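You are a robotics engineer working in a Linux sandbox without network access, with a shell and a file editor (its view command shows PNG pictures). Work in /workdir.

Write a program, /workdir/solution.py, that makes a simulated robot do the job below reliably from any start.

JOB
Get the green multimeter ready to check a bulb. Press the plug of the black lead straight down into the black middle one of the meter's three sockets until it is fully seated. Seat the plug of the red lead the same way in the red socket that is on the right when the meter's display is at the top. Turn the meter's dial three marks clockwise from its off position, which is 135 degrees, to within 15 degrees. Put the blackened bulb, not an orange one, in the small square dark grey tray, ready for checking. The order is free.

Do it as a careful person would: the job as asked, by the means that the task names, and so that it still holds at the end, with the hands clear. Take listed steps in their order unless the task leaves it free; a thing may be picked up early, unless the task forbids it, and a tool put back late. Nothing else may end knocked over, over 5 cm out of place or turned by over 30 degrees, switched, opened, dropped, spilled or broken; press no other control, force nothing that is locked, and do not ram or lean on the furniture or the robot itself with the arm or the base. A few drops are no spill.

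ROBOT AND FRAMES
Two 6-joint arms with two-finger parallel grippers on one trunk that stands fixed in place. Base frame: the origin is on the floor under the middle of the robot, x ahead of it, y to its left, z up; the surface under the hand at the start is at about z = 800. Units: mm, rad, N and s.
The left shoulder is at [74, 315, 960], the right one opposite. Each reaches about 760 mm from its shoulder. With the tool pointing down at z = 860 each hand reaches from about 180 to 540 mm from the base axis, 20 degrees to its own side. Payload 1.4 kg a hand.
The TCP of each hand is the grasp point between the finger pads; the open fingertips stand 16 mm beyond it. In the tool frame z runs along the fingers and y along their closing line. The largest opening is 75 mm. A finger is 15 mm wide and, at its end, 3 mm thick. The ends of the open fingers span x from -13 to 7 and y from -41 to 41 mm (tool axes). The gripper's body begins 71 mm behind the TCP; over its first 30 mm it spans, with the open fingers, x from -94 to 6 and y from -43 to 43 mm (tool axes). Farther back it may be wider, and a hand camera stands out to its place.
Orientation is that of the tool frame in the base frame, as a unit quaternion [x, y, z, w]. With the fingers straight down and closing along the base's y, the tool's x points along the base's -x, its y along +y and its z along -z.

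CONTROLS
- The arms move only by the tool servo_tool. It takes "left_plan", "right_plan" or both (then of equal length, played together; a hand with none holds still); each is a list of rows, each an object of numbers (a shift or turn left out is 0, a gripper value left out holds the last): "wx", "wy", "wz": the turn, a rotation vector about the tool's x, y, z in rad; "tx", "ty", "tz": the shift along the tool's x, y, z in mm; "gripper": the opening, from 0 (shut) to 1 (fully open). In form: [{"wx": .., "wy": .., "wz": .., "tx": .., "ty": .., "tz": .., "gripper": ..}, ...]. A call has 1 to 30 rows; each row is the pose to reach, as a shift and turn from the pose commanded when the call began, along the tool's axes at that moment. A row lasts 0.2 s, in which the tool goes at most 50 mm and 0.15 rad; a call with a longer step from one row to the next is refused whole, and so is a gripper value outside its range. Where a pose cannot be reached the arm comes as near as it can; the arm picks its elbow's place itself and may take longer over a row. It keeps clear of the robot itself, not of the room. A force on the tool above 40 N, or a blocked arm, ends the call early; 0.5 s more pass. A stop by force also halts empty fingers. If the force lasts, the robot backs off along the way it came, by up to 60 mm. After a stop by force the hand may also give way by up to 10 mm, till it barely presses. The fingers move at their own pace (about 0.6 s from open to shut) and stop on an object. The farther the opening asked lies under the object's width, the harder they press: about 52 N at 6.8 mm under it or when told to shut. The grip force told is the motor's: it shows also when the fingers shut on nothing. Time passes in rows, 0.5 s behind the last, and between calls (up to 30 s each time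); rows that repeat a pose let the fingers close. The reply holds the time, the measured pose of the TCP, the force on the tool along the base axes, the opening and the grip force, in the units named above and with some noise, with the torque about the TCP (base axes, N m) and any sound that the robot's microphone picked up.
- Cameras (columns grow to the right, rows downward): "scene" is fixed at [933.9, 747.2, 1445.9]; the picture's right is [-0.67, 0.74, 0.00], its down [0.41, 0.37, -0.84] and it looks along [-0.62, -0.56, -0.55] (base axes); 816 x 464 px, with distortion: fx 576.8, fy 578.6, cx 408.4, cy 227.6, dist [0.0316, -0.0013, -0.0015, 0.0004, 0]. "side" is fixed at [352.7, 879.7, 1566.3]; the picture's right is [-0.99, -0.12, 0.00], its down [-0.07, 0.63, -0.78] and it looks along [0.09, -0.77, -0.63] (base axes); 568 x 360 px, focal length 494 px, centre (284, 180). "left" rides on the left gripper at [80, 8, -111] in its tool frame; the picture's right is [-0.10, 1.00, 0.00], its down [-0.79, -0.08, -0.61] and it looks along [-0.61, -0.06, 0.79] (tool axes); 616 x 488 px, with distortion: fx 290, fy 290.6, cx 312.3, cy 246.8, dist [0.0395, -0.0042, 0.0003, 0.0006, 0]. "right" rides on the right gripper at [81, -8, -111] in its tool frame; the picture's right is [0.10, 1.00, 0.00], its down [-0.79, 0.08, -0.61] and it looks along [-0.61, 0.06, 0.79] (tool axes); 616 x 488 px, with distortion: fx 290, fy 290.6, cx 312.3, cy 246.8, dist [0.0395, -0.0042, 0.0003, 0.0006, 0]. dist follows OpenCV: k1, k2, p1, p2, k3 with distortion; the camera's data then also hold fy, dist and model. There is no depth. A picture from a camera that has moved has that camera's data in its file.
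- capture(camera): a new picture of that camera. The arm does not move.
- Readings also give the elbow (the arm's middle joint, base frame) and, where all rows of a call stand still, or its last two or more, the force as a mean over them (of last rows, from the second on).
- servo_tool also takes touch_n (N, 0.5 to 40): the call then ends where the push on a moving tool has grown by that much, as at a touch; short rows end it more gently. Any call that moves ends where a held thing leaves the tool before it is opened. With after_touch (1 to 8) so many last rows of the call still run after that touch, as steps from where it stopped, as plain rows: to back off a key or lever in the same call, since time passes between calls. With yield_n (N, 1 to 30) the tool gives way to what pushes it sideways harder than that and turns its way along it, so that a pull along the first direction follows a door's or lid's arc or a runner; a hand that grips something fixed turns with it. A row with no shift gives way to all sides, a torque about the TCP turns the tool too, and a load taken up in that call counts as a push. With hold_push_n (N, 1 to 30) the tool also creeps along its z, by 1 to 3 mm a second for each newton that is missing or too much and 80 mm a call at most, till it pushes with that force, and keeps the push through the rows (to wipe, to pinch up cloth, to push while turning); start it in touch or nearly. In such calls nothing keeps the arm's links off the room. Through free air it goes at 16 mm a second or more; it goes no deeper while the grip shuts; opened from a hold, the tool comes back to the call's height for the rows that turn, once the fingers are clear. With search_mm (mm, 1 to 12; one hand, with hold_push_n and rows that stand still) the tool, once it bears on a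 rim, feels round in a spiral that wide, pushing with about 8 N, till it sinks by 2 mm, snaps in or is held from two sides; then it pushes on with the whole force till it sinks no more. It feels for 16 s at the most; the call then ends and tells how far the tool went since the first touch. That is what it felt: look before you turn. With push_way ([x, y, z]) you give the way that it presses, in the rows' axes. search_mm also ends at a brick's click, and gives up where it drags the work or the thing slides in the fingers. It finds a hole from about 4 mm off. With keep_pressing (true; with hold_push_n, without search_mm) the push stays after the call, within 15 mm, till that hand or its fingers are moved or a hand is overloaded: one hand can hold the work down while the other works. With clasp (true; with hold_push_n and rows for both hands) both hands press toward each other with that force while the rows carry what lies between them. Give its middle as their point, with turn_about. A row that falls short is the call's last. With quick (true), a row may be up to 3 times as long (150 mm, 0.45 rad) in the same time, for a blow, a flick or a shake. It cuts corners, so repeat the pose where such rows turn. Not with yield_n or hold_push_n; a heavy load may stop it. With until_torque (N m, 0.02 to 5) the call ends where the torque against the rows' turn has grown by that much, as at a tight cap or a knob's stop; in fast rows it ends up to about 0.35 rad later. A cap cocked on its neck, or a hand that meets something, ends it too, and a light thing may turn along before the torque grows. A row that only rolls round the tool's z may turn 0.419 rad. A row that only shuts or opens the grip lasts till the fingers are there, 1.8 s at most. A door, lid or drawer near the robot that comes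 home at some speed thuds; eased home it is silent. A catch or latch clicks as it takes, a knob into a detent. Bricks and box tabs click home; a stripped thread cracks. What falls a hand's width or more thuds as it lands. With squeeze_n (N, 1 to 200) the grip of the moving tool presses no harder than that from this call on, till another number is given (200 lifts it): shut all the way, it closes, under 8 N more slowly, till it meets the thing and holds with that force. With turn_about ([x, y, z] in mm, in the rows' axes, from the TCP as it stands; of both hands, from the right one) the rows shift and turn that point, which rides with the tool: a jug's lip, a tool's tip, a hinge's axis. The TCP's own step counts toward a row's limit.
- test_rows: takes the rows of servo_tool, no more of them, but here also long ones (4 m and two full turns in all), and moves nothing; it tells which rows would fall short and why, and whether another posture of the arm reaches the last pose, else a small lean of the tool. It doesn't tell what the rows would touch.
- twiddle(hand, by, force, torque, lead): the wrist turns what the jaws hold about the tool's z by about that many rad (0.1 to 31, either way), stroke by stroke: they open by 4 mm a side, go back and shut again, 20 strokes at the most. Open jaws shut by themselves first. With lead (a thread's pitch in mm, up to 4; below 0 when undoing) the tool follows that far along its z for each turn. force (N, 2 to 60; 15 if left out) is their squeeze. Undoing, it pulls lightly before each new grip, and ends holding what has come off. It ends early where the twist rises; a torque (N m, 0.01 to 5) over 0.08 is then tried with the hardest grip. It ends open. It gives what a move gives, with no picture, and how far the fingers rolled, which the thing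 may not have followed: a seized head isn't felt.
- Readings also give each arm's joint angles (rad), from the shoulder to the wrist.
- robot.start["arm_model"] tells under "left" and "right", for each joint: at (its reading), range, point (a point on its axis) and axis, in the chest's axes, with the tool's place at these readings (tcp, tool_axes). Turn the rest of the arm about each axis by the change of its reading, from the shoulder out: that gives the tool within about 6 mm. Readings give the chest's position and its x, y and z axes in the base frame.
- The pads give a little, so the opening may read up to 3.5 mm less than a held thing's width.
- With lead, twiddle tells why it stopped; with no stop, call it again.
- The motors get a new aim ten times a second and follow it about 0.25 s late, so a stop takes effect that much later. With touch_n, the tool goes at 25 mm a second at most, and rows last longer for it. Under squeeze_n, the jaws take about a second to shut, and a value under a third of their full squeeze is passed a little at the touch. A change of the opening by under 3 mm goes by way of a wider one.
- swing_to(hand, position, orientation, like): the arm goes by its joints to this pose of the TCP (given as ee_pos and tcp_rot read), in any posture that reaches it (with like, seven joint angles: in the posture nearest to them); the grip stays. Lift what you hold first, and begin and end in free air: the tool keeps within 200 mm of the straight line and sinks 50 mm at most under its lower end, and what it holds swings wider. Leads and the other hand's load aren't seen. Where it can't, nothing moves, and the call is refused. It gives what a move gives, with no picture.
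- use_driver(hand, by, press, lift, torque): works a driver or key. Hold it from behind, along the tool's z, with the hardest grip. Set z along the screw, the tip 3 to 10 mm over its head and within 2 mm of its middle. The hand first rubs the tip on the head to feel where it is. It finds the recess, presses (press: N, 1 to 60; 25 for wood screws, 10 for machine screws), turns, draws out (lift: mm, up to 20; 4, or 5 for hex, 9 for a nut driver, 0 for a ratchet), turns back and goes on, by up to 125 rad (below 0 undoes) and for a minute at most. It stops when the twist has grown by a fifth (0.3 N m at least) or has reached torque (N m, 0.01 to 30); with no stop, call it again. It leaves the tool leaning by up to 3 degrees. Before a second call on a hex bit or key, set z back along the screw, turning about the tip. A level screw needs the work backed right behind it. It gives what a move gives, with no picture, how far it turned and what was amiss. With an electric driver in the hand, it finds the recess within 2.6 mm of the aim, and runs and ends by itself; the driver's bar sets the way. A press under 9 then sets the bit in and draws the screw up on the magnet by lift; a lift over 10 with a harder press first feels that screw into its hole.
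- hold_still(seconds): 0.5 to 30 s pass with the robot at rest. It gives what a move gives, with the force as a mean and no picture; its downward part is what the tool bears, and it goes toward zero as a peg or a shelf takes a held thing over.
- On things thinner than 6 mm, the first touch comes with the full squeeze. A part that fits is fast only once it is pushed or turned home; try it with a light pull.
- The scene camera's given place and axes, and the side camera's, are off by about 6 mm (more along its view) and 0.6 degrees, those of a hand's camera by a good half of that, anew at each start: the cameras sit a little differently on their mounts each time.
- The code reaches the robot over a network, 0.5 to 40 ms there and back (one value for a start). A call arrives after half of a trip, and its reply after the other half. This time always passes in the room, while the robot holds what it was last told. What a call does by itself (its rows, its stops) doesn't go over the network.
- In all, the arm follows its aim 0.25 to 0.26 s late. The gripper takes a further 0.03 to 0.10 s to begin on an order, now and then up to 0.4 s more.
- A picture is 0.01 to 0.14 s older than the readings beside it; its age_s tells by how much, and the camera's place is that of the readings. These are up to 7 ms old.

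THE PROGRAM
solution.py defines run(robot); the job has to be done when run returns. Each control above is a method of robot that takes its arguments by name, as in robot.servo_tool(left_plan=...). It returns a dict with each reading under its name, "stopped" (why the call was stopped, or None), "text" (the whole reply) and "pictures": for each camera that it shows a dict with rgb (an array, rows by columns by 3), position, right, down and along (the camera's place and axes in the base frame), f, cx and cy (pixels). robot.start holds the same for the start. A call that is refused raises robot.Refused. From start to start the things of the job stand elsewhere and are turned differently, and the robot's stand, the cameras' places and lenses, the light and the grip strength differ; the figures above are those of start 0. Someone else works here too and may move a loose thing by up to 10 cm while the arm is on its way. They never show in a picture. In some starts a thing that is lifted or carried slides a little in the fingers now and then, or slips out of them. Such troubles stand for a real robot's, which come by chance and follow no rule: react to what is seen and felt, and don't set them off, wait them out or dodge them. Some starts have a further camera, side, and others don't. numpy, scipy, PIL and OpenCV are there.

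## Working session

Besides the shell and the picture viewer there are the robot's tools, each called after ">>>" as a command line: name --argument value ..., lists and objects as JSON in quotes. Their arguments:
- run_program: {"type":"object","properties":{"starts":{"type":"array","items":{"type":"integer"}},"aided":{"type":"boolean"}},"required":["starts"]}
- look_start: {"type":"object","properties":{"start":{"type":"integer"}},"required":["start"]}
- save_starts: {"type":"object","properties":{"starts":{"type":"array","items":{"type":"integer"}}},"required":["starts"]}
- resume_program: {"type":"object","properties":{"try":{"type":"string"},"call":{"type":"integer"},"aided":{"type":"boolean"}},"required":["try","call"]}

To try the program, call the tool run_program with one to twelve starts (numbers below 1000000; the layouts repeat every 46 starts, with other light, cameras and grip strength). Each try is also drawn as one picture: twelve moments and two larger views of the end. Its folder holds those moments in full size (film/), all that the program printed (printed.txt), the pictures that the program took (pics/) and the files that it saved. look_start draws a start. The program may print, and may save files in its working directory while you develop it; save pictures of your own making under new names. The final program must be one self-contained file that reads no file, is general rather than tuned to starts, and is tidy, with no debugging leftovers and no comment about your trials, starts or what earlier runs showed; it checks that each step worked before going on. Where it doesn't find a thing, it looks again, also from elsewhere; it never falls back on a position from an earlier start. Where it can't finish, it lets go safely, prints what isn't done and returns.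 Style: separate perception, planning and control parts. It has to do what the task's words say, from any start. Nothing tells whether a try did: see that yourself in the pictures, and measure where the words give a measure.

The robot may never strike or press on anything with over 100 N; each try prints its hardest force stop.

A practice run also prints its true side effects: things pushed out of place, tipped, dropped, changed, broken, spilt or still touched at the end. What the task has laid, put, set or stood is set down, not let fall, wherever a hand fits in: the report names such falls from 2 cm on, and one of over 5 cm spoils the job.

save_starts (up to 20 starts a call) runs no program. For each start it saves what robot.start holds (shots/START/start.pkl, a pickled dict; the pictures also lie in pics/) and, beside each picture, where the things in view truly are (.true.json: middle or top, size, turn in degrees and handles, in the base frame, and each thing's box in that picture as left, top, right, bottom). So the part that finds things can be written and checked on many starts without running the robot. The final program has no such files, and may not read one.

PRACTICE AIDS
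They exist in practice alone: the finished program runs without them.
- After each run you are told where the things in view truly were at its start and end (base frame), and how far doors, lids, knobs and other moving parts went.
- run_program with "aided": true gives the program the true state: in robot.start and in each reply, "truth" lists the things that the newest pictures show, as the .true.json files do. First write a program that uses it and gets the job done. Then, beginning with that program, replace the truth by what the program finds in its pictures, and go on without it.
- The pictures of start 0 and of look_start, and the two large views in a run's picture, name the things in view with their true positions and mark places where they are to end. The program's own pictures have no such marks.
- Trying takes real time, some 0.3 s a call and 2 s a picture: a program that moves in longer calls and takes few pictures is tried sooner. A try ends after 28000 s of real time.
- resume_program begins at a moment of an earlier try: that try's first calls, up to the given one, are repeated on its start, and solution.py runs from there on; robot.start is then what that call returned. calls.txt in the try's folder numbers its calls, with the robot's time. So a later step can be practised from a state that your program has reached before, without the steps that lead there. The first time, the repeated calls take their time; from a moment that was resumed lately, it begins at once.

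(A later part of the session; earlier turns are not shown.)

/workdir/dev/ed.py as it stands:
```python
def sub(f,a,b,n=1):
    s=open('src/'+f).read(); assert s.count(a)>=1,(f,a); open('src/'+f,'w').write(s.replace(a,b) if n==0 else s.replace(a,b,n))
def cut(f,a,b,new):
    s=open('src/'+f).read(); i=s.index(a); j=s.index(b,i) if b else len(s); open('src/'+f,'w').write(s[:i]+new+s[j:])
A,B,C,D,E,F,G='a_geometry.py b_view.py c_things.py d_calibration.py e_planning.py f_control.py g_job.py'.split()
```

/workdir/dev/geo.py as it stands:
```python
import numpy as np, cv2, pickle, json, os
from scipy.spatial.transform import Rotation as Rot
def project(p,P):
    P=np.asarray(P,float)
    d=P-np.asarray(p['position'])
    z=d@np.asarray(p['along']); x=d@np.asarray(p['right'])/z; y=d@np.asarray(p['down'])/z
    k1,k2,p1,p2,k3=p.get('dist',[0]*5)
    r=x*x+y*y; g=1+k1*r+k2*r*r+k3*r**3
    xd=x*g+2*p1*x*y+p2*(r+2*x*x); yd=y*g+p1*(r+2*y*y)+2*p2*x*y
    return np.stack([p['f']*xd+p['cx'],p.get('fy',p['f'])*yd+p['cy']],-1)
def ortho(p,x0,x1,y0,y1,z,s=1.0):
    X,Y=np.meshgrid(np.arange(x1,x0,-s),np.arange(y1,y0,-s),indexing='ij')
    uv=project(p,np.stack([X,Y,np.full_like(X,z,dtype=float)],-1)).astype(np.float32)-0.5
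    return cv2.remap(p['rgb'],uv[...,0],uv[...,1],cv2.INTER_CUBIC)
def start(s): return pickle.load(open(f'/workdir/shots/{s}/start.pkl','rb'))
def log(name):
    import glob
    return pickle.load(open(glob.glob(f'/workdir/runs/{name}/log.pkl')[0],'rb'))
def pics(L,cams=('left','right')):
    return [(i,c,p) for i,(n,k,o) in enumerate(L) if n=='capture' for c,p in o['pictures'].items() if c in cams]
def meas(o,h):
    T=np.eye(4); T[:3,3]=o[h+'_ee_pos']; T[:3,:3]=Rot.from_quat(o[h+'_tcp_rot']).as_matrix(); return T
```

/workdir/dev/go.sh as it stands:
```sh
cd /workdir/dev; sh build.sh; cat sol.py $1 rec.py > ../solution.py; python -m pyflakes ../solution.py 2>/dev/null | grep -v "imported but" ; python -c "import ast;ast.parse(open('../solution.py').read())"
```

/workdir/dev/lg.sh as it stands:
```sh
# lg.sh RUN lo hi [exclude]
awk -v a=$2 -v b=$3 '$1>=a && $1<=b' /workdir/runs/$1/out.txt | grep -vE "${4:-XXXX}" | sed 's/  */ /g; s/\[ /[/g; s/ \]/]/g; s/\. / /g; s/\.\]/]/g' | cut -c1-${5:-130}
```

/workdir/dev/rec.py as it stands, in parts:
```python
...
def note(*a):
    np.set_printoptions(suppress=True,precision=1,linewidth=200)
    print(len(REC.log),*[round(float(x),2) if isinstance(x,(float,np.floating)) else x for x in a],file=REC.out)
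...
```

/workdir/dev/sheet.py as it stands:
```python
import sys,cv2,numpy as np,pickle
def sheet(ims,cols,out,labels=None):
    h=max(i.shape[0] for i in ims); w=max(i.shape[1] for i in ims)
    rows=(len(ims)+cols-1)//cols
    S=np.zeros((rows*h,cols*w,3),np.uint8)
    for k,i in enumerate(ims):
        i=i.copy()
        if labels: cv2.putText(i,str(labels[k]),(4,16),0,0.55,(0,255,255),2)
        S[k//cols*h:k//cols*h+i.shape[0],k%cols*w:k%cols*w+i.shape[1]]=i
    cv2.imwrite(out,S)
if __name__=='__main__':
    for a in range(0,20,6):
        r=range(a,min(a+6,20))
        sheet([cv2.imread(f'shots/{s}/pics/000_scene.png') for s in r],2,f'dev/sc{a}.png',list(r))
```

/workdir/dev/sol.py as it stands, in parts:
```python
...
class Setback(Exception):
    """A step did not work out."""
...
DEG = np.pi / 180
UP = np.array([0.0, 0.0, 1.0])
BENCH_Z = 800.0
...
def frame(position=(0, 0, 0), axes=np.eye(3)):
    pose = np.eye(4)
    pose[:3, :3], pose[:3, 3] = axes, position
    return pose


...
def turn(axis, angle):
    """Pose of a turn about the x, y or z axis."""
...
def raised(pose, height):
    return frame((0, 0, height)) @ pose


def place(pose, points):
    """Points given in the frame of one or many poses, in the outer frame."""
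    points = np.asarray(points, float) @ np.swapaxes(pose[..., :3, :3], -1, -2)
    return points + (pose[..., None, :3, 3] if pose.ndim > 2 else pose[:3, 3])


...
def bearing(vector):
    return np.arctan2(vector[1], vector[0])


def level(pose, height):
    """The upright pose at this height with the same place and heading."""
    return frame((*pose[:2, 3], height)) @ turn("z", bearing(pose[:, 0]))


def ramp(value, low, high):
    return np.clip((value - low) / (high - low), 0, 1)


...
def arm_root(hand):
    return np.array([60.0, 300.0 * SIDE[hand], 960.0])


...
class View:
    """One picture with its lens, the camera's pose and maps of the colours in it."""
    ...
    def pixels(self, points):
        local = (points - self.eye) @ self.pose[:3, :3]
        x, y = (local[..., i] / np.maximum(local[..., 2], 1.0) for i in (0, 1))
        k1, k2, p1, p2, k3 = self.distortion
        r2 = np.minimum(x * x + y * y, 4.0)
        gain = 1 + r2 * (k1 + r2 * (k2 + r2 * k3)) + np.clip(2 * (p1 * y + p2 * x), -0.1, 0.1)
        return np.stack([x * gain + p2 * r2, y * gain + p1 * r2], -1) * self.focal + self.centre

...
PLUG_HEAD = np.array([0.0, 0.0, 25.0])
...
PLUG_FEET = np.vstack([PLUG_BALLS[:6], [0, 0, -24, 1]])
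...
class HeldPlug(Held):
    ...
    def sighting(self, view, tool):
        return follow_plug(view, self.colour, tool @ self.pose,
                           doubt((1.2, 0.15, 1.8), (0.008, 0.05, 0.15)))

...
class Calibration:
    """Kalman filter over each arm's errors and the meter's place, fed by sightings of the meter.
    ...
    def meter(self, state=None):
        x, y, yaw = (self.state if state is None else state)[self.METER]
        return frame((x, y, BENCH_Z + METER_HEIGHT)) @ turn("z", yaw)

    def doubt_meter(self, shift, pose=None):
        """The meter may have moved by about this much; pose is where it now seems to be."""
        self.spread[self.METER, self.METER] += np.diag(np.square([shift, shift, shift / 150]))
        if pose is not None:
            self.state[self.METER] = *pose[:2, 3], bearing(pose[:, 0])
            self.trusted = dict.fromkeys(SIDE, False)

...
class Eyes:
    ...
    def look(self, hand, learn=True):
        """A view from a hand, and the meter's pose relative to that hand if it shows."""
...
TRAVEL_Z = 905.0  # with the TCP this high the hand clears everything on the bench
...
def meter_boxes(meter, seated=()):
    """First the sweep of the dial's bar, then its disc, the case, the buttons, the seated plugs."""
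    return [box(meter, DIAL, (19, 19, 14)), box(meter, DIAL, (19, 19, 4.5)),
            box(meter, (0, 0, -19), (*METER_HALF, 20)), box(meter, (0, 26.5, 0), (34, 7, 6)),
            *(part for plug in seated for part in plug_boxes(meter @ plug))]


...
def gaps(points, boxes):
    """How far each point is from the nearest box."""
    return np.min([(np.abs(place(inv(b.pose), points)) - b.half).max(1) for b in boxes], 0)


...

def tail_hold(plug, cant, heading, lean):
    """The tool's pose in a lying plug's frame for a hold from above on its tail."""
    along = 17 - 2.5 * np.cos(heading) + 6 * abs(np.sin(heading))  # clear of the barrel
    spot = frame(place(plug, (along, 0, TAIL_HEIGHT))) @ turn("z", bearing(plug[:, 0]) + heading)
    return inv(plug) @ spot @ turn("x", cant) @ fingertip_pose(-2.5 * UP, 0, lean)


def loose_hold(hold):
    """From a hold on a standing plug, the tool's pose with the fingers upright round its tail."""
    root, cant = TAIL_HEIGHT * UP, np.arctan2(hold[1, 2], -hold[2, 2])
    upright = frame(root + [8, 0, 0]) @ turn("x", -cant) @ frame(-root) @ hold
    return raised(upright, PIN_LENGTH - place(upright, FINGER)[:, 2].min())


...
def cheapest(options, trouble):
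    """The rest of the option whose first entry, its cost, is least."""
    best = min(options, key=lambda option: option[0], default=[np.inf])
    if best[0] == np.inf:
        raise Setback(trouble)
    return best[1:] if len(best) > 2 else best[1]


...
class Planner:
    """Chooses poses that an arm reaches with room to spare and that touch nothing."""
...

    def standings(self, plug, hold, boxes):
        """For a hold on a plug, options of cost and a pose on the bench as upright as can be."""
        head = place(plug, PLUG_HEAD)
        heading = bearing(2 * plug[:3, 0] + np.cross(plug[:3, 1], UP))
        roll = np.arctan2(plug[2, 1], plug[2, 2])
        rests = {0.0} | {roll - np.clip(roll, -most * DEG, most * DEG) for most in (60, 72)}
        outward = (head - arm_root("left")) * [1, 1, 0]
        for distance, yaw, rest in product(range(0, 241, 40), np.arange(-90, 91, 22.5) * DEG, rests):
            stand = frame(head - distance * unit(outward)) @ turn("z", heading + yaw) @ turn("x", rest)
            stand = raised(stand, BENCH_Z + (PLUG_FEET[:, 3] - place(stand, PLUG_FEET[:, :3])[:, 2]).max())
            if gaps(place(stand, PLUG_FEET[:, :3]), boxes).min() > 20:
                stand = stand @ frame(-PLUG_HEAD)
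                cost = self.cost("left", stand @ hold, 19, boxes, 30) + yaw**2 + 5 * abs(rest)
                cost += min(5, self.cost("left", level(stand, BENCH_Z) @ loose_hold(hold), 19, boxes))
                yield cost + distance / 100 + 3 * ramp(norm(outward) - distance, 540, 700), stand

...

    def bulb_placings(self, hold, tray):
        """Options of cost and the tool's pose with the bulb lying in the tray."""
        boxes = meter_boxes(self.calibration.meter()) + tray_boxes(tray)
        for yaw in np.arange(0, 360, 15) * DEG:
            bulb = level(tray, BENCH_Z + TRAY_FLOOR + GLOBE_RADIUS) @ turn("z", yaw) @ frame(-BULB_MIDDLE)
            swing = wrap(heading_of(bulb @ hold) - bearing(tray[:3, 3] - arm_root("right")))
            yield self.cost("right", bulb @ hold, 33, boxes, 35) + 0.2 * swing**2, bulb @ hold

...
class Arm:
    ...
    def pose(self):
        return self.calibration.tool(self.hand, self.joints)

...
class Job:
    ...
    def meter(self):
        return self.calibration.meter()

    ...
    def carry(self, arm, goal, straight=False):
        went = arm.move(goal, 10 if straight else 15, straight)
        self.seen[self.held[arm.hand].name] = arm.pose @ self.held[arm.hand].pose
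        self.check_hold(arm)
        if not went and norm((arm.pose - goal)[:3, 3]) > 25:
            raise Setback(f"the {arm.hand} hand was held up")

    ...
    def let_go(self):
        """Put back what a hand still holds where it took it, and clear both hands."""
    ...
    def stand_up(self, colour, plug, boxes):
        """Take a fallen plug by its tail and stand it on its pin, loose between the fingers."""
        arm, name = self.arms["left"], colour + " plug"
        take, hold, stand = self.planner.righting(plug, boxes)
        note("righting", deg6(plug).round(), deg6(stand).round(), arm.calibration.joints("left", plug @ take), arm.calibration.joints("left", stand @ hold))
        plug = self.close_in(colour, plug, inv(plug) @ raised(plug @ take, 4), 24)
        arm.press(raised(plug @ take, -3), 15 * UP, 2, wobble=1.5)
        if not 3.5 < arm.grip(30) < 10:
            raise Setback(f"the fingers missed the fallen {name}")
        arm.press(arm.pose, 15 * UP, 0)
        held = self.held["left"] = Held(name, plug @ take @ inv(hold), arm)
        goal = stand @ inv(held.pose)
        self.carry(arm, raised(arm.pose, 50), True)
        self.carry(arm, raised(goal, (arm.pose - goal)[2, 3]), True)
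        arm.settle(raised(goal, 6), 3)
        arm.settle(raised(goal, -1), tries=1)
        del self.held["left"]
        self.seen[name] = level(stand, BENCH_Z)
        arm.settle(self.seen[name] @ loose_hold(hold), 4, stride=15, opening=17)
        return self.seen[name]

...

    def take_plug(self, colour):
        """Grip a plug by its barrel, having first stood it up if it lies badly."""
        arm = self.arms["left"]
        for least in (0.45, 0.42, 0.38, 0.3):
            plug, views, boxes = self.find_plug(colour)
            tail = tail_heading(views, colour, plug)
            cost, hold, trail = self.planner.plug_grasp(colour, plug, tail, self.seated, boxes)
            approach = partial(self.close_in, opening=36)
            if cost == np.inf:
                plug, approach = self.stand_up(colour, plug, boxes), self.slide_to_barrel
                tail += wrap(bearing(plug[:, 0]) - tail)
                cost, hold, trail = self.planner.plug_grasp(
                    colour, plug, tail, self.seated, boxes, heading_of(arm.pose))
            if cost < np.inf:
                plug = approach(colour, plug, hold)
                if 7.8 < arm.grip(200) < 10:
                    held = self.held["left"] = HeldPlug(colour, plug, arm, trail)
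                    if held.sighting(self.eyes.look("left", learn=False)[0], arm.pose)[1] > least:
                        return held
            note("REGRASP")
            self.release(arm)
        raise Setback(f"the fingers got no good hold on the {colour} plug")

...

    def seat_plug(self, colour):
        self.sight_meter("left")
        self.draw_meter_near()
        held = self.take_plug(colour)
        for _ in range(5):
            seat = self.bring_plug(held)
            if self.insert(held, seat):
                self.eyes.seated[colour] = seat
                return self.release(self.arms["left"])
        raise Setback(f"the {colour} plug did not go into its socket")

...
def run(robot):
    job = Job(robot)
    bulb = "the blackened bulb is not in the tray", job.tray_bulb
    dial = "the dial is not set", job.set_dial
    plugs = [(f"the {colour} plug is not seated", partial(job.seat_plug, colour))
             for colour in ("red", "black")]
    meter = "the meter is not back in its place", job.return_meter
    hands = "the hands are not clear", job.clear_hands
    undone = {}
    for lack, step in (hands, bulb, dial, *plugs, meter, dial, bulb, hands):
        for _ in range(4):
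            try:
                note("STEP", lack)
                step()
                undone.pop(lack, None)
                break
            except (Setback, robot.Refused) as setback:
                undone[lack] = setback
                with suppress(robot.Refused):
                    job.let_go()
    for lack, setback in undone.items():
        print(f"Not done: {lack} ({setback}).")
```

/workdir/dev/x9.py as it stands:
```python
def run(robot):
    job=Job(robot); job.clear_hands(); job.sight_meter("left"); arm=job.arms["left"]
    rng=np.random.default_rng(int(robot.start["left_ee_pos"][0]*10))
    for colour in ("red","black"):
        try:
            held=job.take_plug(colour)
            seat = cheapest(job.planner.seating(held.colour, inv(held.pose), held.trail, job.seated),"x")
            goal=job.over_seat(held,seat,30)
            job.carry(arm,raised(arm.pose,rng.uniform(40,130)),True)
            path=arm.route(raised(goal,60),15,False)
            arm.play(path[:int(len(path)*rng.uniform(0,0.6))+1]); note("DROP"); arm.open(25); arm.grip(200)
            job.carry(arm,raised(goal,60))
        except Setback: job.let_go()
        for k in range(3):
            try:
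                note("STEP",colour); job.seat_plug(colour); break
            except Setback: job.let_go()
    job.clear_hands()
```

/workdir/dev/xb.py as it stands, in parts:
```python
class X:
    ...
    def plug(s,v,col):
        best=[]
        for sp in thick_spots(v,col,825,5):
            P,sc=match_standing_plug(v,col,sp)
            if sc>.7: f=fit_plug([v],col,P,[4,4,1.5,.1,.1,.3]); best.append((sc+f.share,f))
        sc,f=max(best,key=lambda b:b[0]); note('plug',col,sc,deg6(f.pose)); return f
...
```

View /workdir/dev/a.png

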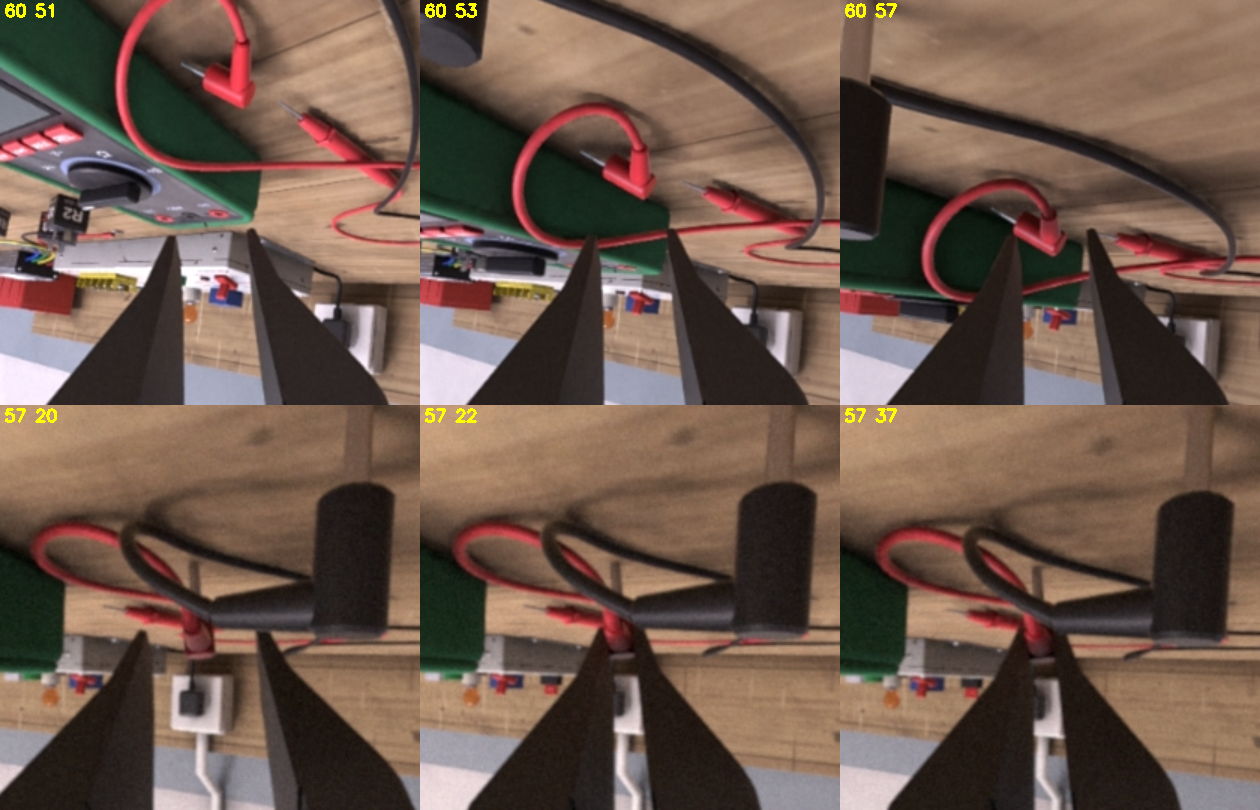

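```bash
cd /workdir/dev; cat > e.py <<'EOF'
from ed import *
cut(E,'''    def standings(''','''    def bulb_placings''','''    def standings(self, plug, boxes):
        """Options of cost and a pose on the bench in which a fallen plug is upright, or nearly so.

        It is swung round a point along its lead and drawn away from there: bent, the lead
        would throw it over again."""
        head, root = place(plug, PLUG_HEAD), arm_root("left")
        heading = bearing(2 * plug[:3, 0] + np.cross(plug[:3, 1], UP))
        anchor = frame(head) @ turn("z", heading) @ frame((100, 0, 0))
        roll = np.arctan2(plug[2, 1], plug[2, 2])
        rests = {0.0} | {roll - np.clip(roll, -most * DEG, most * DEG) for most in (60, 72)}
        bench_edge = min(head[0], self.calibration.meter()[0, 3]) - 30  # or nearer still
        for pull, yaw, rest in product(range(0, 161, 40), np.arange(-90, 91, 15) * DEG, rests):
            stand = anchor @ turn("z", yaw) @ frame((-100 - pull, 0, 0)) @ turn("x", rest)
            feet, reach = place(stand, PLUG_FEET[:, :3]), norm((stand[:3, 3] - root)[:2])
            drop = (feet[:, 2] - PLUG_FEET[:, 3]).min() - BENCH_Z
            if stand[0, 3] > bench_edge and gaps(feet - drop * UP, boxes).min() > 20:
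                cost = pull / 100 + yaw**2 + 5 * abs(rest) + 3 * ramp(reach, 540, 700)
                yield (cost + max(0, reach - norm((head - root)[:2])) / 30,
                       raised(stand, -drop) @ frame(-PLUG_HEAD))

    def righting(self, plug, boxes):
        """For a plug that lies badly: how to take it, the hold once shut, where to stand it."""
        grips = [(0, partial(plug_hold, lean=lean * DEG)) for lean in range(-30, 61, 15)]
        if abs(plug[2, 1]) > 0.6 or plug[2, 2] < -0.5:
            grips = [((lean / 20)**2 + 2 * abs(cant), partial(tail_hold, plug, cant, lean * DEG))
                     for cant in (-0.2, 0, 0.2) for lean in range(0, 46, 15)]
        stands, options = list(self.standings(plug, boxes)), []
        for (cost, grip), end in product(grips, (0, np.pi)):
            taking, skew = min((self.cost("left", plug @ grip(end + skew), 24, boxes) + 4 * skew**2,
                                skew) for skew in np.arange(-45, 46, 15) * DEG)
            take, hold = grip(end + skew), grip(end)
            for later, stand in stands if taking < np.inf else ():
                later += self.cost("left", stand @ hold, 19, boxes, 30)
                if later < np.inf:
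                    loose = level(stand, BENCH_Z) @ loose_hold(hold)
                    later += min(5, self.cost("left", loose, 19, boxes))
                    options.append((cost + taking + later, take, hold, stand))
        return cheapest(options, "no way to stand a plug up")

''')
sub(E,'def tail_hold(plug, cant, heading, lean):','def tail_hold(plug, cant, lean, heading):')
sub(G,'''        self.carry(arm, raised(arm.pose, 50), True)
        self.carry(arm, raised(goal, (arm.pose - goal)[2, 3]), True)
''','''        for pose in (arm.pose, goal):
            self.carry(arm, raised(pose, TRAVEL_Z + 10 - pose[2, 3]), True)
''')
cut(G,'''                    held = self.held["left"] = HeldPlug(colour, plug, arm, trail)''','''        raise Setback(f"the fingers got no''','''                    held = self.held["left"] = HeldPlug(colour, plug, arm, trail)
                    if self.shows_in_hand(held, least):
                        return held
            note("REGRASP")
            self.let_go()
''')
sub(G,'''    def take_plug(self''','''    def shows_in_hand(self, held, least):
        """Whether the plug shows as it should in the fingers, if need be lifted clear of others."""
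        arm = self.arms["left"]
        for lift in (0, 25):
            self.carry(arm, raised(arm.pose, lift), True)
            if held.sighting(self.eyes.look("left", learn=False)[0], arm.pose)[1] > least:
                return True
        return False

    def take_plug(self''')
sub(G,'''    def seat_plug(self, colour):
''','''    def seat_plug(self, colour):
        if colour in self.eyes.seated:
            return
''')
sub(G,'(hands, bulb, dial, *plugs, meter, dial, bulb, hands)','(hands, bulb, dial, *plugs, *plugs, meter, dial, bulb, hands)')
EOF
python e.py; sh go.sh x9.py; cat > k4.py <<'EOF'
from sol import *
import time
c=Calibration(); c.doubt_meter(1,frame((452,63,838))@turn("z",17*DEG)); p=Planner(c)
rng=np.random.default_rng(0); ok=0;t=time.time();n=0;le=[]
for k in range(60):
    pl=frame((rng.uniform(400,640),rng.uniform(-40,380),802))@turn("z",rng.uniform(-3.14,3.14))@turn("x",rng.choice([-74,74])*DEG)
    b=meter_boxes(c.meter())
    if gaps(place(pl,[[0,0,0],[0,0,28],[20,0,28]]),b).min()<8: continue
    n+=1
    try: take,hold,st=p.righting(pl,b); ok+=1; le.append((round(np.arccos(-(pl@take)[2,2])/DEG),round(norm((st-pl)[:2,3])),round(np.arccos(st[2,2])/DEG)))
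    except Setback: print('no',pl[:2,3].round(),round(bearing(pl[:,0])/DEG),pl[2,1]>0)
print(ok,n,(time.time()-t)/n,le)
EOF
python k4.py
```

```text
no [573. -33.] 93 False
47 48 0.47610219816366833 [(19, 182, 14), (19, 96, 0), (19, 4, 0), (11, 4, 0), (30, 51, 0), (0, 159, 0), (15, 4, 0), (19, 35, 14), (11, 75, 0), (32, 198, 0), (32, 78, 14), (19, 159, 0), (32, 109, 14), (19, 61, 14), (32, 126, 14), (15, 24, 0), (15, 4, 0), (32, 70, 0), (0, 56, 2), (0, 5, 2), (11, 50, 0), (46, 185, 0), (32, 106, 14), (30, 69, 2), (19, 35, 14), (19, 44, 14), (15, 4, 0), (46, 18, 14), (32, 126, 0), (19, 104, 0), (32, 224, 0), (19, 99, 0), (19, 55, 0), (0, 5, 2), (32, 55, 0), (19, 49, 2), (45, 196, 14), (32, 66, 14), (32, 75, 0), (15, 23, 2), (19, 159, 0), (0, 5, 2), (19, 50, 0), (32, 9, 14), (0, 24, 0), (19, 50, 0), (0, 4, 0)]
```

>>> run_program --starts '[49,54,57,60,48,52]' --aided true

```text
start 49: the program ran to its end; ended at 826 s after 363 calls; force stops 0; side effects: none; picture: runs/025_start49/film.png
truly, at the start (base frame, mm): black lead plug middle [457.0, 222.0, 816.0], turned -109.0 degrees; green multimeter middle [445.0, 82.0, 819.0], turned -92.0 degrees; red lead plug middle [563.0, 175.0, 816.0], turned 123.0 degrees; green multimeter dial middle [428.0, 83.0, 843.0], turned to 0.0 degrees (shut 0.0, open 180.0); blackened bulb middle [530.0, -151.0, 811.0], turned -90.0 degrees; small tray middle [420.0, -127.0, 810.0], turned -29.0 degrees; green multimeter hold button middle [472.0, 107.0, 840.0], slid to -0.0 (shut 0.0, open 2.0); relay middle [610.0, -300.0, 820.0], turned -40.0 degrees; green multimeter light button middle [471.0, 90.0, 840.0], slid to -0.0 (shut 0.0, open 2.0); green multimeter max button middle [471.0, 73.0,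 840.0], slid to -0.0 (shut 0.0, open 2.0); blue ring lug middle [591.0, -426.0, 803.0], turned -85.0 degrees; green multimeter rel button middle [470.0, 56.0, 840.0], slid to -0.0 (shut 0.0, open 2.0); black bench probe middle [628.0, 216.0, 805.0], turned 174.0 degrees; green ring lug middle [625.0, -414.0, 803.0], turned -89.0 degrees; indicator bulb middle [657.0, 332.0, 811.0], turned -50.0 degrees; black bench lead middle [646.0, 224.0, 803.0]
truly, at the end (base frame, mm): black lead plug middle [462.0, 135.0, 817.0], turned -68.0 degrees; green multimeter middle [445.0, 84.0, 819.0], turned -92.0 degrees; red lead plug middle [374.0, 65.0, 841.0], turned 89.0 degrees; green multimeter dial middle [428.0, 84.0, 843.0], turned to 0.0 degrees (shut 0.0, open 180.0); blackened bulb middle [530.0, -151.0, 811.0], turned -90.0 degrees; small tray middle [420.0, -127.0, 810.0], turned -29.0 degrees; blue ring lug middle [591.0, -426.0, 803.0], turned -85.0 degrees; green multimeter hold button middle [472.0, 108.0, 840.0], slid to -0.0 (shut 0.0, open 2.0); relay middle [610.0, -300.0, 820.0], turned -40.0 degrees; green multimeter light button middle [471.0, 91.0, 840.0], slid to -0.0 (shut 0.0, open 2.0); green ring lug middle [625.0, -414.0, 803.0], turned -89.0 degrees; right bench drawer middle [455.0, -590.0, 684.0], slid to 0.0 (shut 0.0, open 320.0); green multimeter max button middle [471.0, 74.0, 840.0], slid to -0.0 (shut 0.0, open 2.0); indicator bulb middle [657.0, 332.0, 811.0], turned -50.0 degrees; green multimeter rel button middle [470.0, 57.0, 840.0], slid to -0.0 (shut 0.0, open 2.0); yellow ring lug middle [659.0, -402.0, 803.0], turned -93.0 degrees
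truly, parts that move: green multimeter dial turns from 0 (shut) to 180 (open) degrees: 0 at the start, 0 to 0 on the way, 0 at the end; green multimeter hold button slides from 0 (shut) to 2 (open) mm: -0 at the start, -0 to -0 on the way, -0 at the end; green multimeter light button slides from 0 (shut) to 2 (open) mm: -0 at the start, -0 to -0 on the way, -0 at the end; green multimeter max button slides from 0 (shut) to 2 (open) mm: -0 at the start, -0 to -0 on the way, -0 at the end; green multimeter rel button slides from 0 (shut) to 2 (open) mm: -0 at the start, -0 to -0 on the way, -0 at the end; left bench drawer slides from 0 (shut) to 320 (open) mm: 0 at the start, 0 to 0 on the way, 0 at the end; tester power switch turns from -16 (shut) to 16 (open) degrees: -16 at the start, -16 to -16 on the way, -16 at the end; right bench drawer slides from 0 (shut) to 320 (open) mm: 0 at the start, 0 to 0 on the way, 0 at the end

start 54: the program ran to its end; ended at 452 s after 204 calls; force stops 0; side effects: none; picture: runs/025_start54/film.png
truly, at the start (base frame, mm): 
truly, at the end (base frame, mm): black lead plug middle [470.0, -5.0, 841.0], turned -157.0 degrees; green multimeter middle [451.0, 63.0, 819.0], turned 16.0 degrees; red lead plug middle [496.0, 2.0, 841.0], turned 174.0 degrees; green multimeter dial middle [456.0, 46.0, 843.0], turned to -0.0 degrees (shut 0.0, open 180.0); blackened bulb middle [580.0, -201.0, 811.0], turned -90.0 degrees; small tray middle [415.0, -270.0, 810.0], turned 73.0 degrees; green multimeter hold button middle [420.0, 81.0, 840.0], slid to -0.0 (shut 0.0, open 2.0); green multimeter light button middle [436.0, 85.0, 840.0], slid to -0.0 (shut 0.0, open 2.0); green multimeter max button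 middle [452.0, 90.0, 840.0], slid to -0.0 (shut 0.0, open 2.0); green multimeter rel button middle [468.0, 95.0, 840.0], slid to -0.0 (shut 0.0, open 2.0); blue ring lug middle [641.0, -476.0, 803.0], turned -85.0 degrees; relay middle [660.0, -350.0, 820.0], turned -40.0 degrees; green ring lug middle [675.0, -464.0, 803.0], turned -89.0 degrees; right bench drawer middle [505.0, -640.0, 684.0], slid to 0.0 (shut 0.0, open 320.0)
truly, parts that move: green multimeter dial turns from 0 (shut) to 180 (open) degrees: 0 at the start, 0 to 0.1 on the way, -0 at the end; green multimeter hold button slides from 0 (shut) to 2 (open) mm: -0 at the start, -0 to -0 on the way, -0 at the end; green multimeter light button slides from 0 (shut) to 2 (open) mm: -0 at the start, -0 to -0 on the way, -0 at the end; green multimeter max button slides from 0 (shut) to 2 (open) mm: -0 at the start, -0 to -0 on the way, -0 at the end; green multimeter rel button slides from 0 (shut) to 2 (open) mm: -0 at the start, -0 to -0 on the way, -0 at the end; left bench drawer slides from 0 (shut) to 320 (open) mm: 0 at the start, 0 to 0 on the way, 0 at the end; right bench drawer slides from 0 (shut) to 320 (open) mm: 0 at the start, 0 to 0 on the way, 0 at the end

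start 57: the program ran to its end; ended at 866 s after 406 calls; force stops 0; side effects: none; picture: runs/025_start57/film.png
truly, at the start (base frame, mm): black lead plug middle [463.0, 221.0, 816.0], turned 11.0 degrees; green multimeter middle [463.0, 31.0, 819.0], turned -17.0 degrees; red lead plug middle [520.0, 175.0, 815.0], turned -111.0 degrees; green multimeter dial middle [458.0, 15.0, 843.0], turned to 0.0 degrees (shut 0.0, open 180.0); blackened bulb middle [530.0, -151.0, 811.0], turned -90.0 degrees; small tray middle [391.0, -193.0, 810.0], turned 161.0 degrees; relay middle [610.0, -300.0, 820.0], turned -40.0 degrees; green multimeter hold button middle [446.0, 64.0, 840.0], slid to -0.0 (shut 0.0, open 2.0); blue ring lug middle [591.0, -426.0, 803.0], turned -85.0 degrees; green multimeter light button middle [462.0, 59.0, 840.0], slid to -0.0 (shut 0.0, open 2.0); green multimeter max button middle [478.0, 54.0, 840.0], slid to -0.0 (shut 0.0, open 2.0); black bench probe middle [628.0, 216.0, 805.0], turned 174.0 degrees; green ring lug middle [625.0, -414.0, 803.0], turned -89.0 degrees; green multimeter rel button middle [495.0, 49.0, 840.0], slid to -0.0 (shut 0.0, open 2.0); relay middle [630.0, -170.0, 820.0], turned -76.0 degrees; indicator bulb middle [657.0, 332.0, 811.0], turned -50.0 degrees
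truly, at the end (base frame, mm): black lead plug middle [459.0, 41.0, 854.0], turned 16.0 degrees; green multimeter middle [463.0, 31.0, 819.0], turned -17.0 degrees; red lead plug middle [465.0, -43.0, 841.0], turned 162.0 degrees; green multimeter dial middle [458.0, 14.0, 843.0], turned to 0.0 degrees (shut 0.0, open 180.0); blackened bulb middle [530.0, -151.0, 811.0], turned -90.0 degrees; small tray middle [391.0, -193.0, 810.0], turned 161.0 degrees; blue ring lug middle [591.0, -426.0, 803.0], turned -85.0 degrees; relay middle [610.0, -300.0, 820.0], turned -40.0 degrees; green ring lug middle [625.0, -414.0, 803.0], turned -89.0 degrees; right bench drawer middle [455.0, -590.0, 684.0], slid to 0.0 (shut 0.0, open 320.0); green multimeter hold button middle [446.0, 63.0, 840.0], slid to -0.0 (shut 0.0, open 2.0); green multimeter light button middle [462.0, 58.0, 840.0], slid to -0.0 (shut 0.0, open 2.0); yellow ring lug middle [659.0, -402.0, 803.0], turned -93.0 degrees; green multimeter max button middle [479.0, 53.0, 840.0], slid to -0.0 (shut 0.0, open 2.0); indicator bulb middle [657.0, 332.0, 811.0], turned -50.0 degrees; green multimeter rel button middle [495.0, 49.0, 840.0], slid to -0.0 (shut 0.0, open 2.0)
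truly, parts that move: green multimeter dial turns from 0 (shut) to 180 (open) degrees: 0 at the start, 0 to 0 on the way, 0 at the end; green multimeter hold button slides from 0 (shut) to 2 (open) mm: -0 at the start, -0 to -0 on the way, -0 at the end; green multimeter light button slides from 0 (shut) to 2 (open) mm: -0 at the start, -0 to -0 on the way, -0 at the end; green multimeter max button slides from 0 (shut) to 2 (open) mm: -0 at the start, -0 to -0 on the way, -0 at the end; green multimeter rel button slides from 0 (shut) to 2 (open) mm: -0 at the start, -0 to -0 on the way, -0 at the end; tester power switch turns from -16 (shut) to 16 (open) degrees: -16 at the start, -16 to -16 on the way, -16 at the end; left bench drawer slides from 0 (shut) to 320 (open) mm: 0 at the start, 0 to 0 on the way, 0 at the end; right bench drawer slides from 0 (shut) to 320 (open) mm: 0 at the start, 0 to 0 on the way, 0 at the end

start 60: the program ran to its end; ended at 1358 s after 600 calls; force stops 0; side effects: none; picture: runs/025_start60/film.png
truly, at the start (base frame, mm): 
truly, at the end (base frame, mm): 
truly, parts that move: green multimeter dial turns from 0 (shut) to 180 (open) degrees: 0 at the start, 0 to 0 on the way, 0 at the end; green multimeter max button slides from 0 (shut) to 2 (open) mm: -0 at the start, -0 to -0 on the way, -0 at the end; green multimeter light button slides from 0 (shut) to 2 (open) mm: -0 at the start, -0 to -0 on the way, -0 at the end; green multimeter rel button slides from 0 (shut) to 2 (open) mm: -0 at the start, -0 to -0 on the way, -0 at the end; green multimeter hold button slides from 0 (shut) to 2 (open) mm: -0 at the start, -0 to -0 on the way, -0 at the end; tester power switch turns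 from -16 (shut) to 16 (open) degrees: -16 at the start, -16 to -16 on the way, -16 at the end; left bench drawer slides from 0 (shut) to 320 (open) mm: 0 at the start, 0 to 0 on the way, 0 at the end

start 48: the program ran to its end; ended at 540 s after 258 calls; force stops 0; side effects: none; picture: runs/025_start48/film.png
truly, at the start (base frame, mm): black lead plug middle [457.0, 326.0, 816.0], turned -172.0 degrees; green multimeter middle [429.0, 147.0, 819.0], turned -4.0 degrees; red lead plug middle [528.0, 270.0, 816.0], turned 13.0 degrees; green multimeter dial middle [428.0, 130.0, 843.0], turned to 0.0 degrees (shut 0.0, open 180.0); blackened bulb middle [530.0, -101.0, 811.0], turned -90.0 degrees; small tray middle [370.0, -238.0, 810.0], turned -48.0 degrees; green multimeter hold button middle [405.0, 175.0, 840.0], slid to -0.0 (shut 0.0, open 2.0); green multimeter light button middle [422.0, 174.0, 840.0], slid to -0.0 (shut 0.0, open 2.0); green multimeter max button middle [439.0, 173.0, 840.0], slid to -0.0 (shut 0.0, open 2.0); green multimeter rel button middle [456.0, 172.0, 840.0], slid to -0.0 (shut 0.0, open 2.0); blue ring lug middle [591.0, -376.0, 803.0], turned -85.0 degrees; relay middle [610.0, -250.0, 820.0], turned -40.0 degrees; green ring lug middle [625.0, -364.0, 803.0], turned -89.0 degrees; black bench probe middle [628.0, 266.0, 805.0], turned 174.0 degrees; left bench drawer middle [455.0, 140.0, 684.0], slid to 0.0 (shut 0.0, open 320.0); yellow ring lug middle [659.0, -352.0, 803.0], turned -93.0 degrees
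truly, at the end (base frame, mm): black lead plug middle [419.0, 63.0, 841.0], turned -32.0 degrees; green multimeter middle [429.0, 148.0, 819.0], turned -4.0 degrees; red lead plug middle [489.0, 162.0, 815.0], turned 26.0 degrees; green multimeter dial middle [428.0, 131.0, 843.0], turned to -0.0 degrees (shut 0.0, open 180.0); blackened bulb middle [530.0, -101.0, 811.0], turned -90.0 degrees; small tray middle [370.0, -238.0, 810.0], turned -48.0 degrees; green multimeter hold button middle [405.0, 175.0, 840.0], slid to -0.0 (shut 0.0, open 2.0); green multimeter light button middle [422.0, 174.0, 840.0], slid to -0.0 (shut 0.0, open 2.0); green multimeter max button middle [439.0, 173.0, 840.0], slid to -0.0 (shut 0.0, open 2.0); green multimeter rel button middle [456.0, 172.0, 840.0], slid to -0.0 (shut 0.0, open 2.0); blue ring lug middle [591.0, -376.0, 803.0], turned -85.0 degrees; black bench probe middle [573.0, 268.0, 805.0], turned 158.0 degrees; right bench drawer middle [455.0, -540.0, 684.0], slid to 0.0 (shut 0.0, open 320.0); black bench lead middle [560.0, 179.0, 820.0]; green ring lug middle [625.0, -364.0, 803.0], turned -89.0 degrees; relay middle [610.0, -250.0, 820.0], turned -40.0 degrees
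truly, parts that move: green multimeter dial turns from 0 (shut) to 180 (open) degrees: 0 at the start, 0 to 0 on the way, -0 at the end; green multimeter hold button slides from 0 (shut) to 2 (open) mm: -0 at the start, -0 to -0 on the way, -0 at the end; green multimeter light button slides from 0 (shut) to 2 (open) mm: -0 at the start, -0 to -0 on the way, -0 at the end; green multimeter max button slides from 0 (shut) to 2 (open) mm: -0 at the start, -0 to -0 on the way, -0 at the end; green multimeter rel button slides from 0 (shut) to 2 (open) mm: -0 at the start, -0 to -0 on the way, -0 at the end; left bench drawer slides from 0 (shut) to 320 (open) mm: 0 at the start, 0 to 0 on the way, 0 at the end; tester power switch turns from -16 (shut) to 16 (open) degrees: -16 at the start, -16 to -16 on the way, -16 at the end; relay test button slides from 0 (shut) to 4 (open) mm: -0 at the start, -0 to -0 on the way, -0 at the end

start 52: the program ran to its end; ended at 441 s after 216 calls; force stops 0; side effects: none; picture: runs/025_start52/film.png
truly, at the start (base frame, mm): 
truly, at the end (base frame, mm): black lead plug middle [544.0, 91.0, 811.0], turned 157.0 degrees; green multimeter middle [487.0, 8.0, 819.0], turned 7.0 degrees; red lead plug middle [517.0, -59.0, 841.0], turned -179.0 degrees; green multimeter dial middle [489.0, -9.0, 843.0], turned to 0.0 degrees (shut 0.0, open 180.0); blackened bulb middle [530.0, -151.0, 811.0], turned -90.0 degrees; small tray middle [399.0, -208.0, 810.0], turned -24.0 degrees; blue ring lug middle [591.0, -426.0, 803.0], turned -85.0 degrees; relay middle [610.0, -300.0, 820.0], turned -40.0 degrees; green ring lug middle [625.0, -414.0, 803.0], turned -89.0 degrees; right bench drawer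 middle [455.0, -590.0, 684.0], slid to 0.0 (shut 0.0, open 320.0); yellow ring lug middle [659.0, -402.0, 803.0], turned -93.0 degrees; black bench probe middle [620.0, 222.0, 805.0], turned 173.0 degrees; green multimeter hold button middle [459.0, 31.0, 840.0], slid to -0.0 (shut 0.0, open 2.0); indicator bulb middle [670.0, 346.0, 811.0], turned -126.0 degrees; green multimeter light button middle [475.0, 33.0, 840.0], slid to -0.0 (shut 0.0, open 2.0); green multimeter max button middle [492.0, 34.0, 840.0], slid to -0.0 (shut 0.0, open 2.0)
truly, parts that move: green multimeter dial turns from 0 (shut) to 180 (open) degrees: 0 at the start, 0 to 0 on the way, 0 at the end; green multimeter light button slides from 0 (shut) to 2 (open) mm: -0 at the start, -0 to -0 on the way, -0 at the end; green multimeter max button slides from 0 (shut) to 2 (open) mm: -0 at the start, -0 to -0 on the way, -0 at the end; green multimeter hold button slides from 0 (shut) to 2 (open) mm: -0 at the start, -0 to -0 on the way, -0 at the end; green multimeter rel button slides from 0 (shut) to 2 (open) mm: -0 at the start, -0 to -0 on the way, -0 at the end; left bench drawer slides from 0 (shut) to 320 (open) mm: 0 at the start, 0 to 0 on the way, 0 at the end; tester power switch turns from -16 (shut) to 16 (open) degrees: -16 at the start, -16 to -16 on the way, -16 at the end; right bench drawer slides from 0 (shut) to 320 (open) mm: 0 at the start, 0 to 0 on the way, 0 at the end
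```

```bash
cd /workdir/dev; for s in 49 54 57 60 48 52; do echo == $s; sh lg.sh 025_start$s 0 9999 XXX 70 | grep -E "SETBACK|righting|REGRASP|DROP|CRASH|expected|thud|snap|TRUE green" | head -22; done
```

```text
== 49
4 TRUE green multimeter [445.0, 82.0, 819.0] -92.0 0
25 DROP
28 SETBACK the red plug slipped out of the fingers
41 righting [466 85 839 65 -10 30] [438 184 800 0 0 -32] [-0.7 0.6 1.6
64 REGRASP
72 righting [436 159 802 -67 18 -13] [436 345 800 0 0 -62] [-0.3 0.9 1
98 REGRASP
106 righting [438 346 801 -50 32 -41] [428 387 800 0 0 -47] [0 0.7 1.4
140 expected True False
169 reply heard: snap
192 DROP
195 SETBACK the black plug slipped out of the fingers
244 REGRASP
284 SETBACK the black plug was not found
320 SETBACK the black plug was not found
360 SETBACK no way to stand a plug up
== 54
4 TRUE green multimeter [452.0, 63.0, 819.0] 17.0 0
26 DROP
29 SETBACK the red plug slipped out of the fingers
50 righting [528 34 800 49 62 76] [483 -115 800 10 8 76] [-0.5 1 0.9 0
74 REGRASP
110 reply heard: snap
133 DROP
136 SETBACK the black plug slipped out of the fingers
167 expected False True
195 reply heard: snap
== 57
4 TRUE green multimeter [463.0, 31.0, 819.0] -17.0 0
27 DROP
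30 SETBACK the red plug slipped out of the fingers
48 righting [551 148 805 21 75 105] [541 152 800 3 5 109] [-0.1 0.9 1.
253 reply heard: snap
279 DROP
282 SETBACK the black plug slipped out of the fingers
327 SETBACK the black plug was not found
363 SETBACK the black plug was not found
403 SETBACK the black plug was not found
== 60
6 TRUE green multimeter [530.0, -30.0, 819.0] 87.0 0
26 DROP
29 SETBACK the red plug slipped out of the fingers
48 righting [538 39 802 -0 74 126] [545 59 800 0 0 145] [-0.4 0.8 1.4 
74 REGRASP
82 righting [528 36 802 13 84 118] [553 -124 800 0 0 111] [-0.4 0.8 1.
100 TRUE green multimeter [526.0, -13.0, 819.0] 78.0 0
102 TRUE green multimeter [525.0, -5.0, 819.0] 75.0 0
103 REGRASP
151 SETBACK the red plug was not found
163 righting [518 -56 803 -5 -49 116] [485 -81 800 0 0 109] [-0.9 1.3 
188 REGRASP
201 righting [499 -76 802 -2 -48 99] [463 -94 800 0 0 92] [-0.9 1.2 0.
246 TRUE green multimeter [526.0, 1.0, 819.0] 74.0 0
326 TRUE green multimeter [526.0, 8.0, 819.0] 79.0 0
406 TRUE green multimeter [530.0, 13.0, 819.0] 82.0 0
421 SETBACK the red plug did not find its socket
467 SETBACK the red plug was not found
513 DROP
516 SETBACK the black plug slipped out of the fingers
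542 righting [468 124 799 -22 -54 -115] [466 142 800 -0 -0 -128] [-0.1
== 48
4 TRUE green multimeter [429.0, 147.0, 819.0] -4.0 0
29 DROP
32 SETBACK the red plug slipped out of the fingers
73 SETBACK no way to stand a plug up
109 SETBACK no way to stand a plug up
149 SETBACK no way to stand a plug up
168 DROP
171 SETBACK the black plug slipped out of the fingers
249 reply heard: snap
== 52
6 TRUE green multimeter [487.0, 8.0, 819.0] 7.0 0
25 DROP
28 SETBACK the red plug slipped out of the fingers
76 reply heard: snap
101 DROP
104 SETBACK the black plug slipped out of the fingers
141 SETBACK the black plug was not found
177 SETBACK the black plug was not found
213 SETBACK the black plug was not found
```

```bash
cd /workdir/dev; cat > k5.py <<'EOF'
import sys
from sol import *
from geo import log
from sheet import sheet
ims=[];lab=[]
for r,lo,hi,P in(('025_start52',105,141,(544,91,811)),('025_start49',246,284,(462,135,817)),('025_start48',33,73,(489,162,815)),('025_start57',283,327,(459,41,854))):
    L=log(r); c=[]
    for i in range(lo,hi):
        if L[i][0]=='capture' and L[i][1]['camera']=='left' and 'dbg' in L[i][2]:
            v=View(L[i][2]['pictures']['left'],L[i][2]['dbg']['pose']); u=v.pixels(np.array(P,float))
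            if 60<u[0]<556 and 60<u[1]<260: c.append((norm(v.eye-P),i,v,u))
    for d,i,v,u in sorted(c,key=lambda x:x[0])[:3]:
        x,y=map(int,u); ims.append(cv2.resize(v.rgb[y-60:y+60,x-60:x+60,::-1],None,fx=2,fy=2,interpolation=cv2.INTER_CUBIC)); lab.append(f'{r[-2:]} {i} {d:.0f}')
sheet(ims,6,'a.png',lab)
EOF
python k5.py; sh lg.sh 025_start52 105 141 "meter fit" 100;  sh lg.sh 025_start60 74 103 "meter fit|follow|settled|spot" 100 | tail -22
```

```text
107 STEP black
108 TRUE black lead plug [544.0, 91.0, 811.0] 157.0 75
113 spot_plug black 2 0.69 [628 -312 795 -73 -23 46] 0.62 [636 -299 805 35 -109 -110]
117 spot_plug black 2 0.64 [634 -282 803 -56 -70 70] 0.64 [622 -275 806 -52 -61 73]
121 spot_plug black 2 0.7 [635 -302 802 -69 -48 61] 0.67 [627 -320 799 -80 -20 44]
122 spot_plug black 1 0.83 [662 211 801 -28 -6 -3] 0.8 [645 213 800 -24 35 -14]
126 spot_plug black 2 0.44 [632 240 791 49 25 36] 0.42 [617 241 794 53 35 44]
127 spot_plug black 1 0.84 [656 212 800 30 1 -6] 0.83 [646 197 830 -152 12 -11]
129 spot_plug black 1 0.81 [599 231 800 -13 9 175] 0.8 [600 231 799 -14 8 175]
133 spot_plug black 2 0.58 [651 220 827 -158 14 -21] 0.58 [606 246 789 -1 -29 172]
135 spot_plug black 1 0.7 [652 234 800 3 -9 -175] 0.7 [635 237 799 -2 1 -12]
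137 spot_plug black 1 0.76 [595 235 802 -15 -35 165] 0.75 [600 233 800 -22 -21 171]
139 spot_plug black 1 0.78 [600 233 800 -13 -20 173] 0.74 [601 233 800 -15 -21 173]
141 spot_plug black 1 0.73 [585 239 799 -8 -40 -171] 0.72 [592 244 801 13 -25 -175]
141 SETBACK the black plug was not found
74 grip left 5.5 56.7
74 REGRASP
82 no direct hold
82 righting [528 36 802 13 84 118] [553 -124 800 0 0 111] [-0.4 0.8 1.4 0.4 0.1 0.1] [-0.9 1.2 1 -0 
87 TRUE red lead plug [524.0, 48.0, 807.0] -152.0 59
94 grip left 5.3 29.9
96 TRUE red lead plug [520.0, 47.0, 894.0] -151.0 59
100 TRUE green multimeter [526.0, -13.0, 819.0] 78.0 0
100 TRUE red lead plug [512.0, -82.0, 823.0] -170.0 62
100 TRUE red bench probe [626.0, 48.0, 805.0] -172.0 5
101 TRUE red lead plug [507.0, -78.0, 820.0] -178.0 68
102 TRUE green multimeter [525.0, -5.0, 819.0] 75.0 0
103 no direct hold
103 REGRASP
```

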